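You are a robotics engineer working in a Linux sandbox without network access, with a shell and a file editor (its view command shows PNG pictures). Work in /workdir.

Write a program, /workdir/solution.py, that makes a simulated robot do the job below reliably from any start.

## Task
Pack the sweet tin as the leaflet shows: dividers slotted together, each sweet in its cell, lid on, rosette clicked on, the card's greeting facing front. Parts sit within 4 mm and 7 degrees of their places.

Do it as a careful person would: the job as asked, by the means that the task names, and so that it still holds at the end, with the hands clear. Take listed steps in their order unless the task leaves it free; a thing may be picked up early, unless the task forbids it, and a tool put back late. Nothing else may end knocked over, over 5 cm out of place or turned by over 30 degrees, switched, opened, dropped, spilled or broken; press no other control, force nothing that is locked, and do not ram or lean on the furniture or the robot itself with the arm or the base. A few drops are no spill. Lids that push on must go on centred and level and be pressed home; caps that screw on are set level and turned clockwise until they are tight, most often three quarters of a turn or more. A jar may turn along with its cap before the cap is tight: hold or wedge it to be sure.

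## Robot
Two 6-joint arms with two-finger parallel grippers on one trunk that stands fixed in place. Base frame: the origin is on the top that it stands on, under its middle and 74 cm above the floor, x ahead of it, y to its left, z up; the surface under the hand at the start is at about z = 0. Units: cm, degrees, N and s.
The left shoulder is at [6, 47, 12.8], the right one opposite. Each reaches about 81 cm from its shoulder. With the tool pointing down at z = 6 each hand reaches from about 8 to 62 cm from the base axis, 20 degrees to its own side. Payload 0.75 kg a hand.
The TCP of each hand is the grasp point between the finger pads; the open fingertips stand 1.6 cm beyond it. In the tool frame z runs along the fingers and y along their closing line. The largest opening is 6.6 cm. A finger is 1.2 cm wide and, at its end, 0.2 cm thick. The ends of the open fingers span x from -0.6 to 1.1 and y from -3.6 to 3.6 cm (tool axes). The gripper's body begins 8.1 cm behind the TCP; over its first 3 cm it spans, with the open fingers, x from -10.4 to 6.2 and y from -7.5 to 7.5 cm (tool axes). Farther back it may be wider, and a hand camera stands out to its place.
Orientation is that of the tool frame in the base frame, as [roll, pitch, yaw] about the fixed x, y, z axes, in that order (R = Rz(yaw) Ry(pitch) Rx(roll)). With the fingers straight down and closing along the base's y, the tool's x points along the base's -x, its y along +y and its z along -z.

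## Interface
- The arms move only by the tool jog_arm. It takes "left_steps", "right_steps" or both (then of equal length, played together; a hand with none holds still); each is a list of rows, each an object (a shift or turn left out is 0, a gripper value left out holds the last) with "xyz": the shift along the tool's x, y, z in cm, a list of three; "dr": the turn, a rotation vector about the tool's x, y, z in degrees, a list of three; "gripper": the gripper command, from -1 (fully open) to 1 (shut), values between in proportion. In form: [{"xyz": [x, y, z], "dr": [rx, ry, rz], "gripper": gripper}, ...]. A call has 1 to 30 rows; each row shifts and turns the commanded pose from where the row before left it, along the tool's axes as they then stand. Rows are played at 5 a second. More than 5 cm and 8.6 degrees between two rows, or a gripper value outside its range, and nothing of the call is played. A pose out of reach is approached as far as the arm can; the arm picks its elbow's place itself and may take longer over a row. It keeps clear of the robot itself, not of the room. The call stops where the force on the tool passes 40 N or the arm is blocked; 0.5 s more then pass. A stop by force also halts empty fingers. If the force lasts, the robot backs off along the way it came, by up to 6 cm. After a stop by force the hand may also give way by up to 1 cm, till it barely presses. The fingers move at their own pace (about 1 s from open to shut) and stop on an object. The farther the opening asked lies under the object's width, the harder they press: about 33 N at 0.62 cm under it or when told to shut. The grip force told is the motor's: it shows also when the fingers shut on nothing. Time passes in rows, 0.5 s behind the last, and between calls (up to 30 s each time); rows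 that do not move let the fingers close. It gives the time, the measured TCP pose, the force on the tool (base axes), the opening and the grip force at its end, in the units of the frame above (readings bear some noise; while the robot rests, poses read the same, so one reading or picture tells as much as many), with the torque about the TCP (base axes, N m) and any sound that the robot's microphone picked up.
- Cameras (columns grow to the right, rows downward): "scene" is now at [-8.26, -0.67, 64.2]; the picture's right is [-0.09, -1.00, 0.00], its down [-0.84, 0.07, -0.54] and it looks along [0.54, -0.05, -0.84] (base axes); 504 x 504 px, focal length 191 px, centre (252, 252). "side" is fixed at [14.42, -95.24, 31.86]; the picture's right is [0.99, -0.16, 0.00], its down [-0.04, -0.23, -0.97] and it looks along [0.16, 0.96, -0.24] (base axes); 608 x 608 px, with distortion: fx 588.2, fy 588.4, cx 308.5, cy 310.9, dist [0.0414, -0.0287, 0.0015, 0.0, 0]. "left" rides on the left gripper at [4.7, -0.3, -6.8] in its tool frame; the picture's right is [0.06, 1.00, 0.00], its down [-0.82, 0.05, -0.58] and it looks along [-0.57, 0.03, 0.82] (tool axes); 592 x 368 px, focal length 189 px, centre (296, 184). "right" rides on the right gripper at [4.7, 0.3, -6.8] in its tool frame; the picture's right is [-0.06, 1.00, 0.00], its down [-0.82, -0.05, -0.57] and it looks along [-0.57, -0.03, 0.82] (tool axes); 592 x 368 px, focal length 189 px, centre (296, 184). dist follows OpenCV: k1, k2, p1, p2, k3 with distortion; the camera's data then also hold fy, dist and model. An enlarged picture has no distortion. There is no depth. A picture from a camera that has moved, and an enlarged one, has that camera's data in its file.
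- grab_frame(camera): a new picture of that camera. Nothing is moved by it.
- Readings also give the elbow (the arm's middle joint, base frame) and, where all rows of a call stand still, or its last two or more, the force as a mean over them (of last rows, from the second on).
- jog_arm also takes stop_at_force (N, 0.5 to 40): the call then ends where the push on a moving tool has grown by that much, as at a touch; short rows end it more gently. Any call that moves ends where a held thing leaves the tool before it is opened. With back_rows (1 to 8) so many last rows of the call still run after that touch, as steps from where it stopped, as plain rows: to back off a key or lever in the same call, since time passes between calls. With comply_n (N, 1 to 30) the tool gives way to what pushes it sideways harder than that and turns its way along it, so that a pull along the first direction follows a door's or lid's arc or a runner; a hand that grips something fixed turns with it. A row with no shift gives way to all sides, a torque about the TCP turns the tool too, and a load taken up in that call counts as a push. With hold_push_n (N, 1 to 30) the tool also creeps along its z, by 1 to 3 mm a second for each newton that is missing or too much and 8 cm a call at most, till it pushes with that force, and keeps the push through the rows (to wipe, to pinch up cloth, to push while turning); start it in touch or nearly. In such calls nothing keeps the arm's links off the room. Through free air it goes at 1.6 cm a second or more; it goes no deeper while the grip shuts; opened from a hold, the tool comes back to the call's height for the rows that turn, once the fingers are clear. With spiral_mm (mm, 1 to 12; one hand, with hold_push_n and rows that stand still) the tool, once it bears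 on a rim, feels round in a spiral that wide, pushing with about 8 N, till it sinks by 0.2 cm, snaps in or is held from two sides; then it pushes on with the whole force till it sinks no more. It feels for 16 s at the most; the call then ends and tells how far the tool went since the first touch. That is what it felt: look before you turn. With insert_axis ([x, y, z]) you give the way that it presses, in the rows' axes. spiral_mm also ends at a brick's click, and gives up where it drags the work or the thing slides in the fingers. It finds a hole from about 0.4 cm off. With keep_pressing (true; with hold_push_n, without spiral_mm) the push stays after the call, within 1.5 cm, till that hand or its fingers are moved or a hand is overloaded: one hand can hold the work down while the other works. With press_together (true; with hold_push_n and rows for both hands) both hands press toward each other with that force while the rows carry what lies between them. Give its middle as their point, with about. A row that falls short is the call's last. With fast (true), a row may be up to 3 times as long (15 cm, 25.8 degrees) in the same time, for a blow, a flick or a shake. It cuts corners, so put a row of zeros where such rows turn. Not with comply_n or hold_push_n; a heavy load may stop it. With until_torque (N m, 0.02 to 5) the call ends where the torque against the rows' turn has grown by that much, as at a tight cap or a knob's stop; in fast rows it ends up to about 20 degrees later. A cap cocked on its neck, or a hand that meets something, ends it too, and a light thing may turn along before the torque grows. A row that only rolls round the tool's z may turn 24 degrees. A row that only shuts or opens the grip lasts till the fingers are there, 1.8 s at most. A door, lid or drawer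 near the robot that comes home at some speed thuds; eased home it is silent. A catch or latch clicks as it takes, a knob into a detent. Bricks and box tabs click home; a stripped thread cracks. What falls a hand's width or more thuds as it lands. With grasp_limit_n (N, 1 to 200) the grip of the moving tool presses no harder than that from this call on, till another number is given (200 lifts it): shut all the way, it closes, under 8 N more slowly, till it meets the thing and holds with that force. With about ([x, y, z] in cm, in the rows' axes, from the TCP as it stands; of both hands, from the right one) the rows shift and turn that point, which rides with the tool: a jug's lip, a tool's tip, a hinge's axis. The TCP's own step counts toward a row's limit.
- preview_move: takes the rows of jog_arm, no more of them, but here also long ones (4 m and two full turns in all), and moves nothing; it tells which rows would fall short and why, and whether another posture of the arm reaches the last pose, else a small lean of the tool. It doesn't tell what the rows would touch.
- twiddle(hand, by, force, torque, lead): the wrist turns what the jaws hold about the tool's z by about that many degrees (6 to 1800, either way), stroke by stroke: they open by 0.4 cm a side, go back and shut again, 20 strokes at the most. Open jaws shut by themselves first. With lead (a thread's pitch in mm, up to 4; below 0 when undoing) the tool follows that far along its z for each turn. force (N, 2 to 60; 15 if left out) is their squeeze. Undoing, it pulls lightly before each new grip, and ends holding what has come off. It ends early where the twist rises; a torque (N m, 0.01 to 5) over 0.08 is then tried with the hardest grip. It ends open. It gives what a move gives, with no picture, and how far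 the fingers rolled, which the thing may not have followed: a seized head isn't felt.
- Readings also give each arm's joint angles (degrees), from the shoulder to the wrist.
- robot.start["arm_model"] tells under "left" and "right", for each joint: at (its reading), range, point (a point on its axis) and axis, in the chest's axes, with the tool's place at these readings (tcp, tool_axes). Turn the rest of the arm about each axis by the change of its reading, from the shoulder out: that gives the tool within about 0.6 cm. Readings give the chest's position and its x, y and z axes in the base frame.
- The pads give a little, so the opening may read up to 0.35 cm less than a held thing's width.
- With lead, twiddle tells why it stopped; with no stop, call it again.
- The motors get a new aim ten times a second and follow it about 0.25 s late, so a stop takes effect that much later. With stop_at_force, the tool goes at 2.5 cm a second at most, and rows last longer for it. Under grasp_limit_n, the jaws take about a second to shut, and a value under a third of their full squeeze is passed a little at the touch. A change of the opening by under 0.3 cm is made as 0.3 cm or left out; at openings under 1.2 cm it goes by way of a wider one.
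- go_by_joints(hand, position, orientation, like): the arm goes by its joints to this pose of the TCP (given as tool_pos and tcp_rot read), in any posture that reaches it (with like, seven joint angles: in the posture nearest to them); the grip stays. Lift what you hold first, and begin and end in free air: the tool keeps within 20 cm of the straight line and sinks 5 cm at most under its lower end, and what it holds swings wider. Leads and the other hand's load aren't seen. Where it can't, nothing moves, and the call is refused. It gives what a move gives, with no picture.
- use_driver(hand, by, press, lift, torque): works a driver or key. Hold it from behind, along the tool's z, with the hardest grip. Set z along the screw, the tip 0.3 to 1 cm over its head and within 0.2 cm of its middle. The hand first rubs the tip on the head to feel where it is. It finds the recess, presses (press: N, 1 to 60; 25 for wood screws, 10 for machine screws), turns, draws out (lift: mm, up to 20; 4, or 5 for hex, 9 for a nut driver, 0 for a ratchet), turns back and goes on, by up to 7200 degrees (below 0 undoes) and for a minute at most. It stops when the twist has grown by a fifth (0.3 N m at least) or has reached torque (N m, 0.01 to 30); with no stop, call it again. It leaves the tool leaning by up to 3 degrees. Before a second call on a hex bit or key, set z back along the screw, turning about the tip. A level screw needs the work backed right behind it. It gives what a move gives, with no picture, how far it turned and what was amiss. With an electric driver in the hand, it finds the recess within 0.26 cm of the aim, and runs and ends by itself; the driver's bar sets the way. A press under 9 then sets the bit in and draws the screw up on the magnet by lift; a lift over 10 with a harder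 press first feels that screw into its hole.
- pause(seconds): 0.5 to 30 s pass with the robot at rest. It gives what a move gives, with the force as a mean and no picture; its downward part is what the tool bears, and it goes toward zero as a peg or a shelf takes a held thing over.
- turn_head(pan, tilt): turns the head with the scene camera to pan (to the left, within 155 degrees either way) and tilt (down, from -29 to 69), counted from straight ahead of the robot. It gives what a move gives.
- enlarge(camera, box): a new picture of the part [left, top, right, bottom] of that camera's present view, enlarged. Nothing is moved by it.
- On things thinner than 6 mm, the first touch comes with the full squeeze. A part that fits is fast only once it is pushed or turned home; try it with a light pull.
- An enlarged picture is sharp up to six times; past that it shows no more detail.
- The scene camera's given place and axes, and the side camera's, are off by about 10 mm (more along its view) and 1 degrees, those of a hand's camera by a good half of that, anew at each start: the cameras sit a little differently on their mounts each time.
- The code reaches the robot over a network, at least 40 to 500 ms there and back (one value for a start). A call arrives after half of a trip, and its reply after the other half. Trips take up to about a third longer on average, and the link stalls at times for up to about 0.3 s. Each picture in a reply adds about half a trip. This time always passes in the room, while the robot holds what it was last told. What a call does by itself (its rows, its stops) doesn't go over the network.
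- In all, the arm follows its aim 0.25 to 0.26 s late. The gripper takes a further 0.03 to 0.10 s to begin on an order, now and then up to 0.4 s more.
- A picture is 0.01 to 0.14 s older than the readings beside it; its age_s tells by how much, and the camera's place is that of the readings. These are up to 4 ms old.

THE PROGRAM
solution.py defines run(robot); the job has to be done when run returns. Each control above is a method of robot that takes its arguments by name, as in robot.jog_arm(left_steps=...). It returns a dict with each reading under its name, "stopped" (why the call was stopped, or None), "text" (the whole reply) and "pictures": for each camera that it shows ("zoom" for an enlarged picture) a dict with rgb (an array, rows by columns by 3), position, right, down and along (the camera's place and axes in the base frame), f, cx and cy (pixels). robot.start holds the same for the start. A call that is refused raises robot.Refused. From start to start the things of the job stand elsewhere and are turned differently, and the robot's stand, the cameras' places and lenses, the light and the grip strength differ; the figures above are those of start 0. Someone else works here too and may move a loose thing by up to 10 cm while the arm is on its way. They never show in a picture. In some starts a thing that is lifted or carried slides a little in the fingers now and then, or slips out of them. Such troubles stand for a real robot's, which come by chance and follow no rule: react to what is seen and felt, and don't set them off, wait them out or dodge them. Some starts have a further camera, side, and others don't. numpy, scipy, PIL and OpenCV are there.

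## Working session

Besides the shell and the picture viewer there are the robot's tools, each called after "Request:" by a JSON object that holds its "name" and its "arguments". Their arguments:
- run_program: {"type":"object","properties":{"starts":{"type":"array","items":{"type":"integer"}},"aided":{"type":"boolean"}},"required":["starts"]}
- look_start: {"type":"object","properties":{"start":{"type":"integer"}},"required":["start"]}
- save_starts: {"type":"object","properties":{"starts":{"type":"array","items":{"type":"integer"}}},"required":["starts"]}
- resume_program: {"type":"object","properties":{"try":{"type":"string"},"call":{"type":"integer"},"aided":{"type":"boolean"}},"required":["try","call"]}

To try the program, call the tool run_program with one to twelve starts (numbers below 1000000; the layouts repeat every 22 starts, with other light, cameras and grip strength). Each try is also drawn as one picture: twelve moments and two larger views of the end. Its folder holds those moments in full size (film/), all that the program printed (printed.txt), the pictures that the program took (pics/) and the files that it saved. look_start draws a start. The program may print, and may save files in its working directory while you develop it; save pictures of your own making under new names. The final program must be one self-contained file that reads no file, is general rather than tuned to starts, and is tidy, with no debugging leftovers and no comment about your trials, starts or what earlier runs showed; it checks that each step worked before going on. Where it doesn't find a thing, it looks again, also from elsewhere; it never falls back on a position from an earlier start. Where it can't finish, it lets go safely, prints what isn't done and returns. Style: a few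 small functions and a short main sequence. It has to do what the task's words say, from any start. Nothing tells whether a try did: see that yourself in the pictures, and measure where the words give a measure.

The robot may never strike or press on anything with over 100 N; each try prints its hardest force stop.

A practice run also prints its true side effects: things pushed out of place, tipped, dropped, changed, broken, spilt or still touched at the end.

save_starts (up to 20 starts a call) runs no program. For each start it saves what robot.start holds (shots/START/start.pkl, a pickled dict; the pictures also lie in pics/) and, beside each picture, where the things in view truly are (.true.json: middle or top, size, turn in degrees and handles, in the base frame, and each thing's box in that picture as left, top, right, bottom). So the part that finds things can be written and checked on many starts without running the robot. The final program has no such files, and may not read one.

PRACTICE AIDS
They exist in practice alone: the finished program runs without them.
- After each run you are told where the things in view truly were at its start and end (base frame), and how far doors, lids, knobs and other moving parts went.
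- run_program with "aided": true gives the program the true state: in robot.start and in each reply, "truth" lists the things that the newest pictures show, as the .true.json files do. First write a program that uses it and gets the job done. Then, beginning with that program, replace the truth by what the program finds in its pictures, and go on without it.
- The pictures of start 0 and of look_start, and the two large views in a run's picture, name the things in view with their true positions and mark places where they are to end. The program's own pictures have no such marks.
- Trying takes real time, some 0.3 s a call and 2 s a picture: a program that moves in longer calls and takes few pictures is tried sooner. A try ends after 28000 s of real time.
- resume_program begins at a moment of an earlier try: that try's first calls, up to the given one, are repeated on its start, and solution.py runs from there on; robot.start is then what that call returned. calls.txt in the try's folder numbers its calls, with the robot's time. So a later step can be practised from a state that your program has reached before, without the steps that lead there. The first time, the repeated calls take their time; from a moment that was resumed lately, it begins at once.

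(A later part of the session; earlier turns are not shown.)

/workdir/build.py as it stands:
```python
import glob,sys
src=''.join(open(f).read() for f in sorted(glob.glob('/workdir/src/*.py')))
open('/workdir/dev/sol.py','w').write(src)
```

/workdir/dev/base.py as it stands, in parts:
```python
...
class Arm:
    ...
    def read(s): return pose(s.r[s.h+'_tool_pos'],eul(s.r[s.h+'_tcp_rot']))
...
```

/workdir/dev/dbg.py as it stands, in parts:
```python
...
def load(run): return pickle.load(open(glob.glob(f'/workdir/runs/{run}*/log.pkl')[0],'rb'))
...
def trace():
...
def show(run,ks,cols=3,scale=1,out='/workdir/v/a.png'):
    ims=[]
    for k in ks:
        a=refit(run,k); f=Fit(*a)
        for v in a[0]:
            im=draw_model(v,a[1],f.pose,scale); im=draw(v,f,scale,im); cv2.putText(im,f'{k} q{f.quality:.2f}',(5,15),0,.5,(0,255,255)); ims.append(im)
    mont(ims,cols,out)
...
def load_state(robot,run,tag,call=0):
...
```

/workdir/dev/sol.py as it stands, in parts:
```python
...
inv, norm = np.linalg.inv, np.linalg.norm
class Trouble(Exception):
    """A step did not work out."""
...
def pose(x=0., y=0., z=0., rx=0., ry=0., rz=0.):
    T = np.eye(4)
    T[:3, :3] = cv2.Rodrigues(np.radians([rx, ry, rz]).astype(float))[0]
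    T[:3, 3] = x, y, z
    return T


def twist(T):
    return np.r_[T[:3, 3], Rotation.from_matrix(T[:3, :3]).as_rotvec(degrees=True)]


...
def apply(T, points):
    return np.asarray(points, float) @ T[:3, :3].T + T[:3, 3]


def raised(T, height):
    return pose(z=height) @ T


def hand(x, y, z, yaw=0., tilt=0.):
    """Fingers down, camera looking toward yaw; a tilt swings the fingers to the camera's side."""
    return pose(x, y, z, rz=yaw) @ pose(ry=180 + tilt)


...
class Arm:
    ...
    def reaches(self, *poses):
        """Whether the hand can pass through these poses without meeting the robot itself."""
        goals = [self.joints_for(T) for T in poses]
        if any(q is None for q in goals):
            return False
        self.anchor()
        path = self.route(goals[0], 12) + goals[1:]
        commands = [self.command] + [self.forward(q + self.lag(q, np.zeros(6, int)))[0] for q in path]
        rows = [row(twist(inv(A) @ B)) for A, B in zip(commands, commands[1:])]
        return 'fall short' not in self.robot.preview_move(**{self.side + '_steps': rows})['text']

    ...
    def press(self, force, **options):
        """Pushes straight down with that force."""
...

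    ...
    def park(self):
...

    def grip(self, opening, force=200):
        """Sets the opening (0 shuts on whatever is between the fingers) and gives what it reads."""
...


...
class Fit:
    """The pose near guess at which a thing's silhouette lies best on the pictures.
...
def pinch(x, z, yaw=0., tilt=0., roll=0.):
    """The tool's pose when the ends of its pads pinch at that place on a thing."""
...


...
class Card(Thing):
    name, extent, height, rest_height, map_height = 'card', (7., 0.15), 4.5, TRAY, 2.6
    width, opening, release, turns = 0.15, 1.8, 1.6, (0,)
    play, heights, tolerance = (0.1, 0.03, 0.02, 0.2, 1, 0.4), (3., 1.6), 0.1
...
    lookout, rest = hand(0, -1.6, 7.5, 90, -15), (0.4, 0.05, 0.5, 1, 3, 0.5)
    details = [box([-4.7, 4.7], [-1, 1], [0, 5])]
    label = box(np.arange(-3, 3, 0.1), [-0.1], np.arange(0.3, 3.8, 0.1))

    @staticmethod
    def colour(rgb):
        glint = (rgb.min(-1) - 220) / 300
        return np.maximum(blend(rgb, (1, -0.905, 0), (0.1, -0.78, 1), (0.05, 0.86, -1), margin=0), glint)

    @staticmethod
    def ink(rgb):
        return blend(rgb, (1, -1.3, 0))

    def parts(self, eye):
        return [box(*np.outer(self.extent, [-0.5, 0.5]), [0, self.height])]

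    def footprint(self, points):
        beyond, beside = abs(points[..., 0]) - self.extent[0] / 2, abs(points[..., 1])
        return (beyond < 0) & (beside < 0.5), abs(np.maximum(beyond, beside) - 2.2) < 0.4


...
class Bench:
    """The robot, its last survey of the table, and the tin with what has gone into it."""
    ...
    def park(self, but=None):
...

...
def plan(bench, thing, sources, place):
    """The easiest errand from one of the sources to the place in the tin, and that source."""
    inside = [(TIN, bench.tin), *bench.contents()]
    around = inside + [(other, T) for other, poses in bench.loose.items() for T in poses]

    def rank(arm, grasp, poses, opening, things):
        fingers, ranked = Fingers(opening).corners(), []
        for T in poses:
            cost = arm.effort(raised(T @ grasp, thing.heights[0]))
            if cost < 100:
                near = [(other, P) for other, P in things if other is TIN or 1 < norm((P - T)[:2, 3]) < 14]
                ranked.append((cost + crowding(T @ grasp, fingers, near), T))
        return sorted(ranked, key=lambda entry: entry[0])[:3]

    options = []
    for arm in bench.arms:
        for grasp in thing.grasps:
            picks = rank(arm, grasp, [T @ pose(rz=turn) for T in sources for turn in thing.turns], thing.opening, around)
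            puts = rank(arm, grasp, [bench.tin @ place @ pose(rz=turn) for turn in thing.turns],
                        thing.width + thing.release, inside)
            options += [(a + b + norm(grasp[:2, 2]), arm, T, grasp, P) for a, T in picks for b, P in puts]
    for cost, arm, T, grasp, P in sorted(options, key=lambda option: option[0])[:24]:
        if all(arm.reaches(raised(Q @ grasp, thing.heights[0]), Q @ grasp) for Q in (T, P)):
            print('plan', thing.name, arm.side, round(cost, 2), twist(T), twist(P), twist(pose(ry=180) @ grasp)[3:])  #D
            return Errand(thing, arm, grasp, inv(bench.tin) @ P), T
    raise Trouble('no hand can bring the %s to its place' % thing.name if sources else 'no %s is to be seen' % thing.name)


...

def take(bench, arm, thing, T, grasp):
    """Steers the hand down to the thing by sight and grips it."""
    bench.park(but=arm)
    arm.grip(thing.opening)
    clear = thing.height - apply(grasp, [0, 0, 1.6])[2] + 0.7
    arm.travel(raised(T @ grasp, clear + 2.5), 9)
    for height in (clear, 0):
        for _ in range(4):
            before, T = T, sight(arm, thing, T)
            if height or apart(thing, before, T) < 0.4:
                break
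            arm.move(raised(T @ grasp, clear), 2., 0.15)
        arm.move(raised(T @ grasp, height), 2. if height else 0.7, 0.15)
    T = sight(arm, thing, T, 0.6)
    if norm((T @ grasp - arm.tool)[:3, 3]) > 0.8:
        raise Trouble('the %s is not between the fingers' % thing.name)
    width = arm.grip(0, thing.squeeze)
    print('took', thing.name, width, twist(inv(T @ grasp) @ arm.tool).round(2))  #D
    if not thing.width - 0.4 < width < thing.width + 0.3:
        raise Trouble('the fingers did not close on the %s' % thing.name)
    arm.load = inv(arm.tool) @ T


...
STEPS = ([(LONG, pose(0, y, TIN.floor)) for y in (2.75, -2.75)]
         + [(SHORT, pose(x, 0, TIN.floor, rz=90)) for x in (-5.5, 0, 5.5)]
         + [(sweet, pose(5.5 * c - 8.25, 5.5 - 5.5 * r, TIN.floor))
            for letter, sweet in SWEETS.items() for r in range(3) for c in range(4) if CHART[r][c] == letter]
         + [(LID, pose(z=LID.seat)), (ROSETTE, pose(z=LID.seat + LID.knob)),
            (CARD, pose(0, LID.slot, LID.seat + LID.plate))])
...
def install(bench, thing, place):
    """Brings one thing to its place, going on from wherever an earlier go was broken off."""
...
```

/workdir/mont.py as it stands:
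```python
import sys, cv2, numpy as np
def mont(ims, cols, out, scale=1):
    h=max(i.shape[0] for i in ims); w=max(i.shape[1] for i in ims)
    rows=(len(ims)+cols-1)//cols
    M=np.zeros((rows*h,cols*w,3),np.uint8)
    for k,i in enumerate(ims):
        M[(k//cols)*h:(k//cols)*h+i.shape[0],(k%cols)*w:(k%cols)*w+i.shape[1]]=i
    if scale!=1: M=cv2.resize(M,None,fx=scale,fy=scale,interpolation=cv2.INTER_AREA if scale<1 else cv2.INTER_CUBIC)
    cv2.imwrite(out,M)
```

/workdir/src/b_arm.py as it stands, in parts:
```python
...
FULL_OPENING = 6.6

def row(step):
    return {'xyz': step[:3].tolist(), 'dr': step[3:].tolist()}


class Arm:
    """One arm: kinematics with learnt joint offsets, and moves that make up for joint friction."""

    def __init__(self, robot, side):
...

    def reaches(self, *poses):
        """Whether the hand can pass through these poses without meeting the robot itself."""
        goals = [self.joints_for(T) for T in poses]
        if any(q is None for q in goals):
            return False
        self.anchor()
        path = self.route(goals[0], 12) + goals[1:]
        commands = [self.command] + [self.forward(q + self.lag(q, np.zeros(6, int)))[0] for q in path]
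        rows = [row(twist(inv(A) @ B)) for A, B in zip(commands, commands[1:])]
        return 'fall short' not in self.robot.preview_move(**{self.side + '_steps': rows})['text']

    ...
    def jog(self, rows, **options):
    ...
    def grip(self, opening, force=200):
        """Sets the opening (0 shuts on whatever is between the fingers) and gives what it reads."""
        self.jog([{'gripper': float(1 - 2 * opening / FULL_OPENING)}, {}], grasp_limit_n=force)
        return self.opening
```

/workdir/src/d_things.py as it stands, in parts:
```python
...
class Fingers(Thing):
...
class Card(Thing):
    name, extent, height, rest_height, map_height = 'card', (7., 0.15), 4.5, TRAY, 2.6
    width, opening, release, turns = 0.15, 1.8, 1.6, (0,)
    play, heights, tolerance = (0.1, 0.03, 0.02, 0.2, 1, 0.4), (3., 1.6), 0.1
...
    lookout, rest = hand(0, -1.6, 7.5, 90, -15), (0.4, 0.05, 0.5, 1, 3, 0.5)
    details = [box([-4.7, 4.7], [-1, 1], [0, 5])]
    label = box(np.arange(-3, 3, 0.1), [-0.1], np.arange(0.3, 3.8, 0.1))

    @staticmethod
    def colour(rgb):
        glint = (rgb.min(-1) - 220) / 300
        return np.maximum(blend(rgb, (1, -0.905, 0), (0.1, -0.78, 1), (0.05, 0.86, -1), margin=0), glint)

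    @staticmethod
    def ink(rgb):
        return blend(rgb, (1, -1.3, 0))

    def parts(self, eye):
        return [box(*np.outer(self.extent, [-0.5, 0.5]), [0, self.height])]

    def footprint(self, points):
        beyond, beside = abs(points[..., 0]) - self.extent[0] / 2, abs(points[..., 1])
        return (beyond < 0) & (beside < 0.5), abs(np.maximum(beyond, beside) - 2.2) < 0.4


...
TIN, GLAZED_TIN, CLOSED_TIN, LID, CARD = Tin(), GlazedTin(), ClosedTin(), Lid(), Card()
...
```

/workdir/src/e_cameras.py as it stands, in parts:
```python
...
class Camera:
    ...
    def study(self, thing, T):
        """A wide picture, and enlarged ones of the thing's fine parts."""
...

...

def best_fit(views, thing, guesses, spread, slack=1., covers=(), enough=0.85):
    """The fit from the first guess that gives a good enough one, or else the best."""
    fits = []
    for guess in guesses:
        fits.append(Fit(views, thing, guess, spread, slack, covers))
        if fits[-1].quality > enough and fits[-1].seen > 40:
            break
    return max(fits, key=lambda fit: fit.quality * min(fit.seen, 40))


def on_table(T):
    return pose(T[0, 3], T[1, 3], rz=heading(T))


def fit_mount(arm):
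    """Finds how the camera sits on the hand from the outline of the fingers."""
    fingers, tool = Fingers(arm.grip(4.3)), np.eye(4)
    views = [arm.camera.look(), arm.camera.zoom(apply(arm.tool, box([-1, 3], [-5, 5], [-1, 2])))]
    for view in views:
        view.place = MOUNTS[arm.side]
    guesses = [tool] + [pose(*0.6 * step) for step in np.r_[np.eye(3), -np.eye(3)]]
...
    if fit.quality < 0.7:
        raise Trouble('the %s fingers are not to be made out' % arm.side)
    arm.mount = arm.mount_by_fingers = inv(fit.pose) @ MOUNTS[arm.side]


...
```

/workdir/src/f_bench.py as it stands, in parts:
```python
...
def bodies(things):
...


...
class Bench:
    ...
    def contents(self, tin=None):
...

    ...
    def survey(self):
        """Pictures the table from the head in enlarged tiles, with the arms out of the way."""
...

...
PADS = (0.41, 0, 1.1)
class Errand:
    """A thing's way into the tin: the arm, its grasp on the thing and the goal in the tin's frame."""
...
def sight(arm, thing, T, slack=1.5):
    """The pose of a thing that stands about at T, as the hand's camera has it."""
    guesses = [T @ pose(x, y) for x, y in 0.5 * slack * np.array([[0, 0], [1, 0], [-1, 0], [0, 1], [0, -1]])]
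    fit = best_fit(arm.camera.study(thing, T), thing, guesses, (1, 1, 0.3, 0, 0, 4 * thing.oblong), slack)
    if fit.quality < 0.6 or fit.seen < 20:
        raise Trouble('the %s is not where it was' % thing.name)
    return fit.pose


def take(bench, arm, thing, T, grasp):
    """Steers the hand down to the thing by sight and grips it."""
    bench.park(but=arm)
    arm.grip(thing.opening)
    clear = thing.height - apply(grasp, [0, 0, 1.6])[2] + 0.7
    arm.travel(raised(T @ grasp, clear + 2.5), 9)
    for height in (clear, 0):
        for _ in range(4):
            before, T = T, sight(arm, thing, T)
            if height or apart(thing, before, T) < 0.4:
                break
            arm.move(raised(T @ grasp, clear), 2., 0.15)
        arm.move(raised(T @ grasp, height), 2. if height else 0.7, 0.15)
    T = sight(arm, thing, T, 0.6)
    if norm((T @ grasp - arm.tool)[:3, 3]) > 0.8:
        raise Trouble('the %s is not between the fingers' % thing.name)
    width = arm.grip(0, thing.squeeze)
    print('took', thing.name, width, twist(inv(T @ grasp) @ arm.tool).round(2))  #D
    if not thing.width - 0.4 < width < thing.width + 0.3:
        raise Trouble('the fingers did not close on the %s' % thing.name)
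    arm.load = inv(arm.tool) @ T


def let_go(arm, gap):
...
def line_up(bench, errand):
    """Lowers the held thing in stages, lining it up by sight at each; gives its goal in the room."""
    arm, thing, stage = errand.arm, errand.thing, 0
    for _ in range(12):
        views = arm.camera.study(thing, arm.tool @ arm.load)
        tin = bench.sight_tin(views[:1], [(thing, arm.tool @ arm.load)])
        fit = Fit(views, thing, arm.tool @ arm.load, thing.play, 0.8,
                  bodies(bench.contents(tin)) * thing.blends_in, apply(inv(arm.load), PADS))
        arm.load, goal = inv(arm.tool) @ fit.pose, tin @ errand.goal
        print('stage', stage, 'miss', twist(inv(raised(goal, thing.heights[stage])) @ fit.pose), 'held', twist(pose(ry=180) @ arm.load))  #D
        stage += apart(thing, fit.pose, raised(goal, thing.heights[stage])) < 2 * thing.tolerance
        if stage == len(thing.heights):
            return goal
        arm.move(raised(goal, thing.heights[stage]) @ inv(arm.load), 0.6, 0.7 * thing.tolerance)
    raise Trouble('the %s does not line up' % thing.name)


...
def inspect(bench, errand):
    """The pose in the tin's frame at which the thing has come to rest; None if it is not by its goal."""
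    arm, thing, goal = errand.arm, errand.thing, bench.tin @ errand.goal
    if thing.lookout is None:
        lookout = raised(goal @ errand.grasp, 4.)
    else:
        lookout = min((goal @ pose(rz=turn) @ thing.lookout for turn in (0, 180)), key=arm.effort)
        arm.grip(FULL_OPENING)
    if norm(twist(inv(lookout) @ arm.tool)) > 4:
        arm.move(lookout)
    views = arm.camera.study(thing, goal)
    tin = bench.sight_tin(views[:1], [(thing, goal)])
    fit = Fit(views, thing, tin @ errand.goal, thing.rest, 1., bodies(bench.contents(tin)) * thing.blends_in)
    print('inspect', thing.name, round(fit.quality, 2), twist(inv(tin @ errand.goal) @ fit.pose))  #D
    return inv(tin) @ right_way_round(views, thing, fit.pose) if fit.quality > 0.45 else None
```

```bash
cd /workdir; python - <<'E'
p='/workdir/src/d_things.py'; s=open(p).read()
s=s.replace("'card', (7., 0.15), 4.5","'card', (7., 0.2), 4.5").replace("turns = 0.15, 1.8, 1.6","turns = 0.2, 1.8, 1.6")
s=s.replace("lookout, rest = hand(0, -1.6, 7.5, 90, -15), (0.4, 0.05, 0.5, 1, 3, 0.5)","lookout, rest = hand(0, -0.5, 7.5, 90, -15), (0.4, 0.05, 0.2, 0.3, 1, 0.5)")
s=s.replace("(0.1, 0.03, 0.02, 0.2, 1, 0.4), (3., 1.6), 0.1","(0.2, 0.03, 0.05, 0.2, 1, 0.4), (3., 1.6), 0.1")
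open(p,'w').write(s)
p='/workdir/src/e_cameras.py'; s=open(p).read()
a=s.index('def best_fit'); b=s.index('def on_table')
s=s[:a]+'''def best_fit(views, thing, guess, spread, slack=1., covers=(), pivot=(0, 0, 0), enough=0.85):
    """A fit from the guess or, if that is not good enough, the best from places round it as well."""
    shifts, fits = 0.5 * slack * np.eye(3)[np.array(spread[:3]) > 0.12], []
    for shift in [np.zeros(3), *shifts, *-shifts]:
        fits.append(Fit(views, thing, guess @ pose(*shift), spread, slack, covers, pivot))
        if fits[-1].quality > enough and fits[-1].seen > 40:
            break
    return max(fits, key=lambda fit: fit.quality * min(fit.seen, 40) + (fit is fits[0]))


'''+s[b:]
s=s.replace('''    fingers, tool = Fingers(arm.grip(4.3)), np.eye(4)
''','''    fingers = Fingers(arm.grip(4.3))
''').replace('''    guesses = [tool] + [pose(*0.6 * step) for step in np.r_[np.eye(3), -np.eye(3)]]
    fit = best_fit(views, fingers, guesses, (0.5, 0.5, 0.5, 0.12, 0.12, 0.12), enough=1)''','''    fit = best_fit(views, fingers, np.eye(4), (0.5, 0.5, 0.5, 0.12, 0.12, 0.12), 1.1, enough=1)''')
open(p,'w').write(s)
p='/workdir/src/f_bench.py'; s=open(p).read()
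s=s.replace('''    guesses = [T @ pose(x, y) for x, y in 0.5 * slack * np.array([[0, 0], [1, 0], [-1, 0], [0, 1], [0, -1]])]
    fit = best_fit(arm.camera.study(thing, T), thing, guesses, (1, 1, 0.3, 0, 0, 4 * thing.oblong), slack)
''','''    fit = best_fit(arm.camera.study(thing, T), thing, T, (1, 1, 0.3, 0, 0, 4 * thing.oblong), slack)
''')
s=s.replace('''    arm.load = inv(arm.tool) @ T
''','''    arm.load = inv(arm.tool) @ T
    arm.load[1, 3] = 0
''')
s=s.replace('''        fit = Fit(views, thing, arm.tool @ arm.load, thing.play, 0.8,
                  bodies(bench.contents(tin)) * thing.blends_in, apply(inv(arm.load), PADS))
''','''        fit = best_fit(views, thing, arm.tool @ arm.load, thing.play, 0.8,
                       bodies(bench.contents(tin)) * thing.blends_in, apply(inv(arm.load), PADS), 0.6)
        if fit.quality < 0.4:
            raise Trouble('the %s is not to be made out in the hand' % thing.name)
''')
s=s.replace("    fit = Fit(views, thing, tin @ errand.goal, thing.rest, 1., bodies(bench.contents(tin)) * thing.blends_in)\n","    fit = best_fit(views, thing, tin @ errand.goal, thing.rest, 1., bodies(bench.contents(tin)) * thing.blends_in)\n")
open(p,'w').write(s)
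E
cat > dev/exp.py <<'E'
from dbg import *
def main(robot):
    trace()
    b=load_state(robot,'029_start1','s18',886)
    for a in b.arms: a.take(robot.jog_arm(left_steps=[{}]))
    install(b,*STEPS[-1])
    # retake test: pretend the goal is elsewhere, then back
    for dx in (0.8,0):
        th,g=b.packed.pop()
        b.errand=Errand(CARD,b.arms[1],CARD.grasps[0],STEPS[-1][1]@pose(dx)); b.errand.arrived=True
        install(b,CARD,STEPS[-1][1]@pose(dx))
    b.survey()
E
python build.py && python -c "
import sys; sys.path.insert(0,'dev'); import exp"
```

```text
(no output)
```

Request:
{"name": "resume_program", "arguments": {"try": "029_start1", "call": 886}}

```text
start 1: the program crashed; ended at 1429 s after 19 calls; force stops 0; side effects: none; picture: runs/030_start1/film.png
truly, at the start (base frame, cm): sweet tin middle [36.3, -5.4, 2.3], turned -90.0 degrees; long divider middle [42.8, 25.5, 1.6], turned -90.0 degrees; long divider middle [46.3, 25.5, 1.6], turned -90.0 degrees; short divider middle [20.3, -28.0, 1.6], turned -90.0 degrees; short divider middle [23.7, -28.0, 1.6], turned -90.0 degrees; short divider middle [27.1, -28.0, 1.6], turned -90.0 degrees; carrot barfi middle [14.6, 28.6, 1.7], turned 41.0 degrees; pista peda middle [9.3, 18.5, 1.7], turned 176.0 degrees; coconut laddoo middle [21.8, 15.0, 2.1], turned 98.0 degrees; carrot barfi middle [22.9, 36.4, 2.1], turned -42.0 degrees; besan laddoo middle [22.4, 26.5, 2.1], turned 116.0 degrees; carrot barfi middle [35.8, 36.0, 2.1], turned 51.0 degrees; besan laddoo middle [28.8, 29.0, 2.1], turned 145.0 degrees; pista peda middle [6.3, 32.1, 1.7], turned -78.0 degrees; coconut laddoo middle [28.8, 15.0, 2.1], turned 4.0 degrees; besan laddoo middle [35.8, 29.0, 2.1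], turned 98.0 degrees
truly, at the end (base frame, cm): sweet tin middle [22.6, -4.6, 2.3], turned -92.0 degrees; long divider middle [25.4, -4.8, 1.8], turned -92.0 degrees; long divider middle [19.9, -4.6, 1.8], turned -92.0 degrees; short divider middle [22.8, 0.8, 1.8], turned 178.0 degrees; short divider middle [22.6, -4.7, 1.8], turned 178.0 degrees; short divider middle [22.4, -10.2, 1.8], turned 178.0 degrees; carrot barfi middle [22.6, -1.8, 2.3], turned 57.0 degrees; pista peda middle [28.2, -2.0, 2.3], turned -126.0 degrees; coconut laddoo middle [17.3, 3.9, 2.3], turned 112.0 degrees; carrot barfi middle [28.4, 3.5, 2.3], turned -148.0 degrees; besan laddoo middle [22.3, -7.6, 2.3], turned 115.0 degrees; carrot barfi middle [27.8, -13.2, 2.3], turned -161.0 degrees; besan laddoo middle [17.2, -1.6, 2.3], turned 159.0 degrees; pista peda middle [17.0, -7.2, 2.3], turned -19.0 degrees; coconut laddoo middle [16.8, -12.7, 2.3], turned 107.0 degrees; besan laddoo middle [22.8, 3.8, 2.3], turned 66.0 degrees
Traceback (most recent call last):
  File "solution.py", line 6, in run
    try: exp.main(robot)
         ~~~~~~~~^^^^^^^
  File "/workdir/dev/exp.py", line 6, in main
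    install(b,*STEPS[-1])
    ~~~~~~~^^^^^^^^^^^^^^
  File "/workdir/dev/sol.py", line 1159, in install
    bench.errand, source = plan(bench, thing, bench.find(thing) if found is None else [bench.tin @ found], place)
                           ~~~~^^^^^^^^^^^^^^^^^^^^^^^^^^^^^^^^^^^^^^^^^^^^^^^^^^^^^^^^^^^^^^^^^^^^^^^^^^^^^^^^^^
  File "/workdir/dev/sol.py", line 949, in plan
    raise Trouble('no hand can bring the %s to its place' % thing.name if sources else 'no %s is to be seen' % thing.name)
sol.Trouble: no hand can bring the card to its place
```

```bash
cd /workdir; cat > t22.py <<'E'
import sys; sys.path.insert(0,'dev')
from dbg import *
for run in ('029_start1','030_start1'):
  log=load(run)
  for k,(n,a,r,_) in enumerate(log):
    if n=='preview_move' and (k>40 or '030' in run): print(run,k,len(list(a.values())[0]),r['text'][:420].replace('\n',' | '))
E
python t22.py
```

```text
029_start1 53 6 right hand would fall short: row 6 (row 6: the arm would meet the robot's body; short by 0.6 cm and 0.0 degrees; no clear posture reaches the last pose from here; it does with the tool turned by [-11.0, 11.0, 0.0] degrees about the base axes)
029_start1 54 5 right hand would fall short: row 5 (row 5: the arm would meet the robot's body; short by 1.2 cm and 0.0 degrees; no clear posture reaches the last pose from here; it does with the tool turned by [-11.0, 11.0, -2.0] degrees about the base axes)
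029_start1 55 7 every row is in reach
029_start1 56 5 every row is in reach
030_start1 12 6 right hand would fall short: row 6 (row 6: the arm would meet the robot's body; short by 0.5 cm and 0.0 degrees; no clear posture reaches the last pose from here; it does with the tool turned by [-10.0, 11.0, 0.0] degrees about the base axes)
030_start1 13 5 right hand would fall short: row 5 (row 5: the arm would meet the robot's body; short by 1.1 cm and 0.0 degrees; no clear posture reaches the last pose from here; it does with the tool turned by [-10.0, 11.0, -2.0] degrees about the base axes)
030_start1 14 7 right hand would fall short: row 7 (row 7: the arm would meet the robot's body; short by 0.4 cm and 0.0 degrees; no clear posture reaches the last pose from here; it does with the tool turned by [-15.0, 0.0, -1.0] degrees about the base axes)
030_start1 15 7 right hand would fall short: row 7 (row 7: the arm would meet the robot's body; short by 0.9 cm and 0.0 degrees; no clear posture reaches the last pose from here; it does with the tool turned by [0.0, 15.0, 1.0] degrees about the base axes)
030_start1 16 4 right hand would fall short: row 4 (row 4: the arm would meet the robot's body; short by 1.6 cm and 0.0 degrees; no clear posture reaches the last pose from here; it does with the tool turned by [-10.0, 10.0, -3.0] degrees about the base axes)
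030_start1 17 6 right hand would fall short: row 6 (row 6: the arm would meet the robot's body; short by 0.5 cm and 0.0 degrees; no clear posture reaches the last pose from here; it does with the tool turned by [0.0, 15.0, 3.0] degrees about the base axes)
030_start1 18 8 right hand would fall short: row 8 (row 8: the arm would meet the robot's body; short by 0.9 cm and 0.0 degrees; no clear posture reaches the last pose from here; it does with the tool turned by [0.0, 15.0, -2.0] degrees about the base axes)
030_start1 19 5 right hand would fall short: row 5 (row 5: the arm would meet the robot's body; short by 0.6 cm and 0.0 degrees; no clear posture reaches the last pose from here; it does with the tool turned by [0.0, 14.0, 5.0] degrees about the base axes)
```

```bash
cd /workdir; cat > dev/exp.py <<'E'
from dbg import *
def main(robot):
    b=Bench(robot); a=b.arms[1]; a.park(); a.grip(1.8)
    for turn in (0,180):
      for tilt in (-15,0,15,30):
        out=[]
        for px in (-2.5,0,2.5):
          for roll in (0,8):
            lo,hi=14.,26.
            for _ in range(5):
                x=(lo+hi)/2
                G=pose(x,-44.8,.4,rz=-90)@pose(rz=turn)@pinch(px,3.6,0,tilt,roll*(-1 if turn==0 else 1))
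                if a.reaches(raised(G,3),G): hi=x
                else: lo=x
            out.append('px%.1f r%d: %.1f'%(px,roll,hi))
        print(turn,tilt,' | '.join(out), apply(G,[0,0,-20]))
E
```

```text
(no output)
```

Request:
{"name": "run_program", "arguments": {"starts": [17]}}

```text
start 17: the program ran to its end; ended at 32 s after 243 calls; force stops 0; side effects: none; picture: runs/031_start17/film.png
truly, at the start (base frame, cm): sweet tin middle [37.8, -4.3, 2.3], turned -86.0 degrees; long divider middle [42.8, 25.5, 1.6], turned -90.0 degrees; long divider middle [46.3, 25.5, 1.6], turned -90.0 degrees; short divider middle [20.3, -28.0, 1.6], turned -90.0 degrees; short divider middle [23.7, -28.0, 1.6], turned -90.0 degrees; short divider middle [27.1, -28.0, 1.6], turned -90.0 degrees; carrot barfi middle [26.4, 37.6, 2.1], turned 96.0 degrees; pista peda middle [7.5, 30.3, 1.7], turned 102.0 degrees; coconut laddoo middle [21.8, 15.0, 2.1], turned 98.0 degrees; carrot barfi middle [9.3, 23.4, 1.7], turned -6.0 degrees; besan laddoo middle [19.5, 37.3, 2.1], turned -176.0 degrees; carrot barfi middle [35.8, 36.0, 2.1], turned 51.0 degrees; besan laddoo middle [22.5, 31.1, 2.1], turned 92.0 degrees; pista peda middle [28.7, 28.7, 2.1], turned 50.0 degrees; coconut laddoo middle [28.8, 15.0, 2.1], turned 4.0 degrees; besan laddoo middle [35.8, 29.0, 2.1], turned 98.0 degrees
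truly, at the end (base frame, cm): sweet tin middle [37.8, -4.3, 2.3], turned -86.0 degrees; long divider middle [42.8, 25.5, 1.6], turned -90.0 degrees; long divider middle [46.3, 25.5, 1.6], turned -90.0 degrees; short divider middle [20.3, -28.0, 1.6], turned -90.0 degrees; short divider middle [23.7, -28.0, 1.6], turned -90.0 degrees; short divider middle [27.1, -28.0, 1.6], turned -90.0 degrees; carrot barfi middle [26.4, 37.6, 2.1], turned 96.0 degrees; pista peda middle [7.5, 30.3, 1.7], turned 102.0 degrees; coconut laddoo middle [21.8, 15.0, 2.1], turned 98.0 degrees; carrot barfi middle [9.3, 23.4, 1.7], turned -6.0 degrees; besan laddoo middle [19.5, 37.3, 2.1], turned -176.0 degrees; carrot barfi middle [35.8, 36.0, 2.1], turned 51.0 degrees; besan laddoo middle [22.5, 31.1, 2.1], turned 92.0 degrees; pista peda middle [28.7, 28.7, 2.1], turned 50.0 degrees; coconut laddoo middle [28.8, 15.0, 2.1], turned 4.0 degrees; besan laddoo middle [35.8, 29.0, 2.1], turned 98.0 degrees
0 -15 px-2.5 r0: 19.6 | px-2.5 r8: 18.9 | px0.0 r0: 19.6 | px0.0 r8: 19.2 | px2.5 r0: 20.0 | px2.5 r8: 19.2 [ 21.73 -42.23  24.29]
0 0 px-2.5 r0: 20.0 | px-2.5 r8: 19.2 | px0.0 r0: 19.6 | px0.0 r8: 19.2 | px2.5 r0: 20.0 | px2.5 r8: 19.2 [ 21.81 -47.71  24.89]
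0 15 px-2.5 r0: 20.0 | px-2.5 r8: 19.2 | px0.0 r0: 20.4 | px0.0 r8: 19.6 | px2.5 r0: 20.4 | px2.5 r8: 19.6 [ 22.45 -53.16  24.08]
0 30 px-2.5 r0: 20.4 | px-2.5 r8: 20.0 | px0.0 r0: 20.8 | px0.0 r8: 20.0 | px2.5 r0: 20.4 | px2.5 r8: 19.6 [ 22.14 -58.21  21.89]
180 -15 px-2.5 r0: 20.4 | px-2.5 r8: 19.6 | px0.0 r0: 20.0 | px0.0 r8: 19.2 | px2.5 r0: 20.0 | px2.5 r8: 19.2 [ 21.73 -47.37  24.29]
180 0 px-2.5 r0: 20.0 | px-2.5 r8: 19.2 | px0.0 r0: 19.6 | px0.0 r8: 19.2 | px2.5 r0: 19.6 | px2.5 r8: 19.2 [ 21.81 -41.89  24.89]
180 15 px-2.5 r0: 20.0 | px-2.5 r8: 19.2 | px0.0 r0: 19.6 | px0.0 r8: 19.2 | px2.5 r0: 19.6 | px2.5 r8: 18.9 [ 21.7  -36.44  24.08]
180 30 px-2.5 r0: 20.0 | px-2.5 r8: 19.6 | px0.0 r0: 20.0 | px0.0 r8: 19.2 | px2.5 r0: 19.2 | px2.5 r8: 18.5 [ 20.64 -31.39  21.89]
```

```bash
cd /workdir; python - <<'E'
p='/workdir/src/b_arm.py'; s=open(p).read()
s=s.replace('''def row(step):
    return {'xyz': step[:3].tolist(), 'dr': step[3:].tolist()}
''','''def row(step):
    return {'xyz': step[:3].tolist(), 'dr': step[3:].tolist()}


def grip_row(opening):
    return {'gripper': float(1 - 2 * opening / FULL_OPENING)}
''')
s=s.replace("    def reaches(self, *poses):","    def reaches(self, *poses, opening=FULL_OPENING):")
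s=s.replace("        rows = [row(twist(inv(A) @ B)) for A, B in zip(commands, commands[1:])]\n","        rows = [grip_row(opening)] + [row(twist(inv(A) @ B)) for A, B in zip(commands, commands[1:])]\n")
s=s.replace("self.jog([{'gripper': float(1 - 2 * opening / FULL_OPENING)}, {}], grasp_limit_n=force)","self.jog([grip_row(opening), {}], grasp_limit_n=force)")
open(p,'w').write(s)
E
python build.py
cat > dev/exp.py <<'E'
from dbg import *
def main(robot):
    b=Bench(robot); a=b.arms[1]; a.park()
    def lim(o,px,tilt,roll,turn=180,z=3.6):
        lo,hi=16.,24.
        for _ in range(6):
            x=(lo+hi)/2
            G=pose(x,-44.8,.4,rz=-90)@pose(rz=turn)@pinch(px,z,0,tilt,roll*(-1 if turn==0 else 1))
            if a.reaches(raised(G,3),G,opening=o): hi=x
            else: lo=x
        return round(hi,2)
    for real in (6.6,1.2):
        a.grip(real)
        print(real,[(o,lim(o,0,0,0)) for o in (6.6,4,1.8,1.2)])
    for z in (3.3,4):
      for px,tilt in ((-1,0),(1,0),(1,20),(2.5,20),(2.5,30),(3,40)):
        print(z,px,tilt,[lim(1.2,px,tilt,r,z=z) for r in (0,5,10)])
E
```

```text
(no output)
```

Request:
{"name": "run_program", "arguments": {"starts": [17]}}

```text
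start 17: the program ran to its end; ended at 34 s after 268 calls; force stops 0; side effects: none; picture: runs/032_start17/film.png
truly, at the start (base frame, cm): sweet tin middle [37.8, -4.3, 2.3], turned -86.0 degrees; long divider middle [42.8, 25.5, 1.6], turned -90.0 degrees; long divider middle [46.3, 25.5, 1.6], turned -90.0 degrees; short divider middle [20.3, -28.0, 1.6], turned -90.0 degrees; short divider middle [23.7, -28.0, 1.6], turned -90.0 degrees; short divider middle [27.1, -28.0, 1.6], turned -90.0 degrees; carrot barfi middle [26.4, 37.6, 2.1], turned 96.0 degrees; pista peda middle [7.5, 30.3, 1.7], turned 102.0 degrees; coconut laddoo middle [21.8, 15.0, 2.1], turned 98.0 degrees; carrot barfi middle [9.3, 23.4, 1.7], turned -6.0 degrees; besan laddoo middle [19.5, 37.3, 2.1], turned -176.0 degrees; carrot barfi middle [35.8, 36.0, 2.1], turned 51.0 degrees; besan laddoo middle [22.5, 31.1, 2.1], turned 92.0 degrees; pista peda middle [28.7, 28.7, 2.1], turned 50.0 degrees; coconut laddoo middle [28.8, 15.0, 2.1], turned 4.0 degrees; besan laddoo middle [35.8, 29.0, 2.1], turned 98.0 degrees
truly, at the end (base frame, cm): sweet tin middle [37.8, -4.3, 2.3], turned -86.0 degrees; long divider middle [42.8, 25.5, 1.6], turned -90.0 degrees; long divider middle [46.3, 25.5, 1.6], turned -90.0 degrees; short divider middle [20.3, -28.0, 1.6], turned -90.0 degrees; short divider middle [23.7, -28.0, 1.6], turned -90.0 degrees; short divider middle [27.1, -28.0, 1.6], turned -90.0 degrees; carrot barfi middle [26.4, 37.6, 2.1], turned 96.0 degrees; pista peda middle [7.5, 30.3, 1.7], turned 102.0 degrees; coconut laddoo middle [21.8, 15.0, 2.1], turned 98.0 degrees; carrot barfi middle [9.3, 23.4, 1.7], turned -6.0 degrees; besan laddoo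 middle [19.5, 37.3, 2.1], turned -176.0 degrees; carrot barfi middle [35.8, 36.0, 2.1], turned 51.0 degrees; besan laddoo middle [22.5, 31.1, 2.1], turned 92.0 degrees; pista peda middle [28.7, 28.7, 2.1], turned 50.0 degrees; coconut laddoo middle [28.8, 15.0, 2.1], turned 4.0 degrees; besan laddoo middle [35.8, 29.0, 2.1], turned 98.0 degrees
6.6 [(6.6, 22.0), (4, 22.0), (1.8, 22.0), (1.2, 22.0)]
1.2 [(6.6, 19.25), (4, 19.25), (1.8, 19.25), (1.2, 19.25)]
3.3 -1 0 [19.5, 19.0, 18.62]
3.3 1 0 [19.5, 19.0, 18.62]
3.3 1 20 [19.5, 19.0, 18.62]
3.3 2.5 20 [19.12, 18.62, 18.25]
3.3 2.5 30 [18.88, 18.5, 18.0]
3.3 3 40 [18.12, 17.88, 17.5]
4 -1 0 [19.12, 18.75, 18.5]
4 1 0 [19.12, 18.75, 18.5]
4 1 20 [19.12, 18.75, 18.38]
4 2.5 20 [18.88, 18.5, 18.12]
4 2.5 30 [18.62, 18.25, 18.0]
4 3 40 [18.12, 17.75, 17.5]
```

```bash
cd /workdir
python - <<'E'
p='/workdir/src/b_arm.py'; s=open(p).read()
s=s.replace('''

def grip_row(opening):
    return {'gripper': float(1 - 2 * opening / FULL_OPENING)}
''','')
s=s.replace("    def reaches(self, *poses, opening=FULL_OPENING):","    def reaches(self, *poses):")
s=s.replace("rows = [grip_row(opening)] + [row(","rows = [row(")
s=s.replace("        self.jog([grip_row(opening), {}], grasp_limit_n=force)\n","        if opening == 0 or abs(opening - self.opening) > 0.15:\n            self.jog([{'gripper': float(1 - 2 * opening / FULL_OPENING)}, {}], grasp_limit_n=force)\n")
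s=s.replace("Whether the hand can pass through these poses without","Whether the hand, open as it is, can pass through these poses without")
open(p,'w').write(s)
p='/workdir/src/d_things.py'; s=open(p).read()
s=s.replace("turns = 0.2, 1.8, 1.6","turns = 0.2, 1.4, 1.6")
s=s.replace("    grasps = [pose(rz=turn) @ pinch(-1, 3.3, 0, tilt) for turn in (0, 180) for tilt in (0, 10, 20, -10)]\n",
"""    grasps = [pose(rz=turn) @ pinch(x, 3.6, 0, tilt, roll) for turn in (0, 180)
              for x, tilt in ((-1, 0), (2.5, 25)) for roll in (0, 5, -5, 10, -10)]
""")
open(p,'w').write(s)
p='/workdir/src/f_bench.py'; s=open(p).read()
s=s.replace('''        if all(arm.reaches(raised(Q''','''        arm.grip(thing.opening)
        if all(arm.reaches(raised(Q''')
s=s.replace('''    arm.load = inv(arm.tool) @ T
    arm.load[1, 3] = 0
''','''    arm.load = centred(thing, inv(arm.tool) @ T)
''')
s=s.replace('''def take(bench''','''def centred(thing, held):
    """The pose in the hand that a thing takes on as the pads close on it."""
    if thing.width == thing.extent[1] and thing.oblong:
        twisted = np.degrees(np.cross(held[:3, 1] * np.sign(held[1, 1]), [0, 1, 0]))
        held = pose(*PADS, *twisted) @ inv(pose(*PADS)) @ held
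    return pose(y=-held[1, 3]) @ held


def take(bench''')
open(p,'w').write(s)
E
cat > dev/exp.py <<'E'
from dbg import *
def main(robot):
    trace()
    b=load_state(robot,'029_start1','s18',886)
    for a in b.arms: a.take(robot.jog_arm(left_steps=[{}]))
    install(b,*STEPS[-1])
    for dx in (0.8,0):
        th,g=b.packed.pop()
        b.errand=Errand(CARD,b.arms[1],CARD.grasps[0],STEPS[-1][1]@pose(dx)); b.errand.arrived=True
        install(b,CARD,STEPS[-1][1]@pose(dx))
    b.survey()
E
python build.py && python -c "
import sys; sys.path.insert(0,'dev'); import exp
from sol import *
print(twist(centred(CARD,inv(CARD.grasps[1]))).round(2), twist(inv(CARD.grasps[0])).round(2),twist(centred(CARD,inv(CARD.grasps[13]))).round(2), twist(inv(CARD.grasps[10])).round(2))"
```

```text
[  -0.59    0.      4.7    -0.   -180.     -0.01] [  -0.59    0.      4.7    -0.   -180.     -0.  ] [  -0.59    0.      4.7  -179.95    0.      0.  ] [ -0.59  -0.     4.7  180.    -0.    -0.  ]
```

Request:
{"name": "resume_program", "arguments": {"try": "029_start1", "call": 886}}

```text
start 1: the program crashed; ended at 1531 s after 76 calls; force stops 0; side effects: none; picture: runs/033_start1/film.png
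truly, at the start (base frame, cm): sweet tin middle [36.3, -5.4, 2.3], turned -90.0 degrees; long divider middle [42.8, 25.5, 1.6], turned -90.0 degrees; long divider middle [46.3, 25.5, 1.6], turned -90.0 degrees; short divider middle [20.3, -28.0, 1.6], turned -90.0 degrees; short divider middle [23.7, -28.0, 1.6], turned -90.0 degrees; short divider middle [27.1, -28.0, 1.6], turned -90.0 degrees; carrot barfi middle [14.6, 28.6, 1.7], turned 41.0 degrees; pista peda middle [9.3, 18.5, 1.7], turned 176.0 degrees; coconut laddoo middle [21.8, 15.0, 2.1], turned 98.0 degrees; carrot barfi middle [22.9, 36.4, 2.1], turned -42.0 degrees; besan laddoo middle [22.4, 26.5, 2.1], turned 116.0 degrees; carrot barfi middle [35.8, 36.0, 2.1], turned 51.0 degrees; besan laddoo middle [28.8, 29.0, 2.1], turned 145.0 degrees; pista peda middle [6.3, 32.1, 1.7], turned -78.0 degrees; coconut laddoo middle [28.8, 15.0, 2.1], turned 4.0 degrees; besan laddoo middle [35.8, 29.0, 2.1], turned 98.0 degrees
truly, at the end (base frame, cm): sweet tin middle [22.6, -4.6, 2.3], turned -92.0 degrees; long divider middle [25.4, -4.8, 1.8], turned -92.0 degrees; long divider middle [19.9, -4.6, 1.8], turned -92.0 degrees; short divider middle [22.8, 0.8, 1.8], turned 178.0 degrees; short divider middle [22.6, -4.7, 1.8], turned 178.0 degrees; short divider middle [22.4, -10.2, 1.8], turned 178.0 degrees; carrot barfi middle [22.6, -1.8, 2.3], turned 57.0 degrees; pista peda middle [28.2, -2.0, 2.3], turned -126.0 degrees; coconut laddoo middle [17.3, 3.9, 2.3], turned 112.0 degrees; carrot barfi middle [28.4, 3.5, 2.3], turned -148.0 degrees; besan laddoo middle [22.3, -7.6, 2.3], turned 115.0 degrees; carrot barfi middle [27.8, -13.2, 2.3], turned -161.0 degrees; besan laddoo middle [17.2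, -1.6, 2.3], turned 159.0 degrees; pista peda middle [17.0, -7.2, 2.3], turned -19.0 degrees; coconut laddoo middle [16.8, -12.7, 2.3], turned 107.0 degrees; besan laddoo middle [22.8, 3.8, 2.3], turned 66.0 degrees

  #47 card q0.83 n289 d [ 1.01  0.03  0.73 -0.    0.   -0.01]
  #48 card q0.31 n263 d [ 0.61 -0.49 -0.88 -0.   -0.   -2.83]
  #49 card q0.82 n294 d [ 1.48  0.03  0.   -0.   -0.   -0.01]
  #50 card q0.81 n299 d [ 1.99  0.03  0.74 -0.    0.   -0.  ]
  #51 card q0.82 n295 d [ 1.47  0.78  0.72 -0.   -0.   -0.02]
  #52 card q0.80 n269 d [ 3.62  0.03  1.48 -0.   -0.   -0.02]
  #53 card q0.84 n282 d [ 1.72  0.01  0.35 -0.    0.    0.  ]
  #54 card q0.81 n263 d [ 2.96  0.    0.38 -0.    0.   -0.01]
  #55 card q0.51 n164 d [-3.86  0.07  1.6   0.    0.    0.13]
  #56 card q0.84 n290 d [ 1.43  0.   -0.36  0.    0.    0.  ]
  #57 card q0.81 n296 d [ 1.94 -0.    0.44  0.    0.    0.01]
  #58 card q0.84 n290 d [ 1.45  0.75  0.39 -0.    0.    0.01]
  #59 card q0.83 n290 d [ 1.42  0.    1.15 -0.    0.    0.  ]
  #60 card q0.85 n282 d [ 1.55 -0.05  0.35  0.    0.   -0.02]
  #61 card q0.83 n274 d [ 1.36 -0.05  0.35  0.    0.   -0.01]
  #62 card q0.48 n185 d [-3.21  0.01  1.51  0.    0.    0.09]
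  #63 card q0.84 n281 d [ 1.73 -0.05 -0.44 -0.   -0.   -0.01]
  #64 card q0.81 n289 d [ 1.98 -0.05  0.34 -0.    0.   -0.01]
  #65 card q0.83 n285 d [ 1.45  0.7   0.33 -0.   -0.   -0.01]
  #66 card q0.77 n275 d [ 2.9  -0.05  1.08 -0.   -0.   -0.03]
  #67 card q0.79 n268 d [ 0.72  0.02 -0.91 -0.    0.    0.1 ]
  #68 card q0.81 n274 d [ 0.61  0.02 -0.91 -0.    0.    0.1 ]
  #69 card q0.81 n268 d [ 0.7  -0.28 -0.91 -0.    0.    0.1 ]
  #70 card q0.81 n268 d [ 0.7   0.02 -1.23 -0.   -0.    0.09]
  #71 card q0.81 n268 d [ 0.99  0.02 -0.9  -0.    0.    0.1 ]
  #72 card q0.81 n265 d [ 0.59  0.32 -0.91 -0.    0.    0.09]
  #73 card q0.80 n271 d [ 0.76  0.02 -0.61 -0.    0.    0.09]
Traceback (most recent call last):
  File "solution.py", line 6, in run
    try: exp.main(robot)
         ~~~~~~~~^^^^^^^
  File "/workdir/dev/exp.py", line 10, in main
    install(b,CARD,STEPS[-1][1]@pose(dx))
    ~~~~~~~^^^^^^^^^^^^^^^^^^^^^^^^^^^^^^
  File "/workdir/dev/sol.py", line 1172, in install
    take(bench, bench.errand.arm, thing, source, bench.errand.grasp)
    ~~~~^^^^^^^^^^^^^^^^^^^^^^^^^^^^^^^^^^^^^^^^^^^^^^^^^^^^^^^^^^^^
  File "/workdir/dev/sol.py", line 986, in take
    raise Trouble('the %s is not between the fingers' % thing.name)
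sol.Trouble: the card is not between the fingers
```

```bash
cd /workdir; head -62 runs/033_start1/printed.txt; python -c "
import sys; sys.path.insert(0,'dev')
from dbg import *
show('033_start1',[46,53,67],2,1.1)"
```

```text
plan card right 2.88 [ 21.03 -43.1   -0.12   0.    -0.   -89.85] [ 28.54  -4.25   4.8   -0.    -0.   -91.41] [  -0.   -0. -180.]
  #1 card q0.64 n134 d [-0.42 -0.64  0.46  0.    0.    0.34]
  #2 card q0.64 n130 d [-1.23 -0.63  0.38 -0.    0.    0.34]
  #3 card q0.63 n134 d [-0.41 -1.39  0.46  0.    0.    0.34]
  #4 card q0.64 n135 d [-0.19 -0.64 -0.01  0.   -0.    0.32]
  #5 card q0.64 n137 d [ 0.3  -0.64  0.41 -0.    0.    0.34]
  #6 card q0.65 n133 d [-0.44  0.11  0.43 -0.    0.    0.33]
  #7 card q0.64 n131 d [-0.55 -0.63  1.04 -0.    0.    0.34]
  #8 card q0.75 n192 d [ 0.03  0.09 -0.08  0.    0.    0.04]
  #9 card q0.77 n196 d [-0.71  0.09 -0.06  0.    0.    0.06]
  #10 card q0.77 n192 d [ 0.03 -0.66 -0.09  0.    0.    0.05]
  #11 card q0.77 n193 d [ 0.06  0.07 -0.63  0.   -0.   -0.05]
  #12 card q0.76 n196 d [ 0.84  0.08 -0.02  0.    0.    0.05]
  #13 card q0.77 n197 d [ 0.04  0.84 -0.07  0.    0.    0.05]
  #14 card q0.75 n195 d [0.02 0.09 0.64 0.   0.   0.06]
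  #15 card q0.79 n222 d [ 0.17  0.01  0.2  -0.    0.    0.04]
  #16 card q0.80 n223 d [-0.13  0.01  0.21 -0.    0.    0.03]
  #17 card q0.78 n222 d [ 0.17 -0.29  0.2  -0.    0.    0.04]
  #18 card q0.81 n222 d [ 0.17  0.01 -0.1   0.    0.    0.04]
  #19 card q0.77 n223 d [ 0.47  0.01  0.21 -0.    0.    0.04]
  #20 card q0.81 n223 d [0.17 0.31 0.19 0.   0.   0.04]
  #21 card q0.78 n223 d [ 0.18  0.01  0.51 -0.   -0.    0.03]
took card 0.04 [-0.18 -0.05  0.15 -0.01 -0.18 -0.15]
  #22 closed tin q0.93 n169 d [ 0.06  0.    0.04 -0.47 -0.44 -0.1 ]
  #23 card q0.61 n59 d [ 0.12  0.02 -0.05 -0.01 -1.38 -0.42]
stage 0 miss [ 0.16  0.07  0.11  0.35 -1.04 -0.46] held [  0.28  -0.02  -4.6    2.45  -0.02 179.56]
  #24 closed tin q0.95 n169 d [-0.03 -0.01  0.03 -0.37 -0.46  0.02]
  #25 card q0.80 n69 d [-0.02 -0.01 -0.03 -0.16  0.25  0.06]
stage 0 miss [ 0.1   0.03 -0.1  -0.22  0.15 -0.  ] held [  0.3   -0.01  -4.63   2.05  -0.26 179.63]
  #26 closed tin q0.96 n181 d [ 0.01  0.    0.05 -0.37 -0.42 -0.03]
  #27 card q0.78 n67 d [-0.03 -0.    0.03  0.03  0.41  0.06]
stage 1 miss [-0.04  0.    0.09 -0.01  0.54  0.23] held [  0.33  -0.01  -4.61   1.4   -0.22 179.69]
down [ 0.03  0.02 -0.02 -0.11  0.04  0.09] [1.8, 2.8, 1.3]
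  #28 closed tin q1.00 n177 d [ 0.    0.    0.14 -0.18 -0.58 -0.27]
  #29 card q0.96 n285 d [ 0.11  0.04  0.04  0.28 -0.07  0.17]
inspect card 0.96 [ 0.11  0.04  0.04  0.28 -0.07  0.17]
  #30 closed tin q0.98 n178 d [-0.01  0.    0.15 -0.19 -0.61  0.01]
  #31 card q0.96 n285 d [-0.69  0.04  0.04  0.36 -0.06  0.14]
inspect card 0.96 [-0.69  0.04  0.04  0.36 -0.06  0.14]
plan card right 0.15 [ 28.58  -4.44   4.84   0.23  -0.33 -91.63] [ 28.52  -5.12   4.8   -0.    -0.   -91.78] [  -0.   -0. -180.]
  #32 card q0.57 n252 d [-0.02  0.03 -0.11 -0.   -0.    0.23]
  #33 card q0.51 n267 d [ 0.37  0.03 -0.02  0.   -0.    0.33]
  #34 card q0.65 n230 d [-0.4   0.69 -0.06 -0.    0.    0.1 ]
  #35 card q0.56 n257 d [ 0.    0.02 -0.72 -0.   -0.    0.23]
  #36 card q0.56 n250 d [ 0.69  0.05 -0.28 -0.   -0.    0.22]
  #37 card q0.50 n269 d [1.31 0.77 0.1  0.   0.   0.36]
  #38 card q0.55 n251 d [-0.07  0.06  0.38 -0.   -0.    0.2 ]
  #39 card q0.79 n296 d [ 1.27  0.18  0.69  0.    0.   -0.01]
  #40 card q0.82 n285 d [ 1.07  0.18  0.7  -0.    0.   -0.01]
  #41 card q0.78 n298 d [ 1.2  -0.57  0.7  -0.    0.   -0.  ]
  #42 card q0.79 n294 d [ 1.35  0.18 -0.05  0.    0.   -0.01]
  #43 card q0.78 n295 d [ 1.83  0.18  0.69 -0.    0.   -0.01]
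  #44 card q0.23 n236 d [ -0.02   0.43  -1.75  -0.    -0.   -21.05]
  #45 card q0.80 n292 d [ 1.43  0.18  1.44 -0.    0.   -0.02]
  #46 card q0.82 n295 d [ 1.44  0.03  0.74 -0.    0.   -0.01]
  #47 card q0.83 n289 d [ 1.01  0.03  0.73 -0.    0.   -0.01]
  #48 card q0.31 n263 d [ 0.61 -0.49 -0.88 -0.   -0.   -2.83]
  #49 card q0.82 n294 d [ 1.48  0.03  0.   -0.   -0.   -0.01]
  #50 card q0.81 n299 d [ 1.99  0.03  0.74 -0.    0.   -0.  ]
  #51 card q0.82 n295 d [ 1.47  0.78  0.72 -0.   -0.   -0.02]
  #52 card q0.80 n269 d [ 3.62  0.03  1.48 -0.   -0.   -0.02]
  #53 card q0.84 n282 d [ 1.72  0.01  0.35 -0.    0.    0.  ]
```

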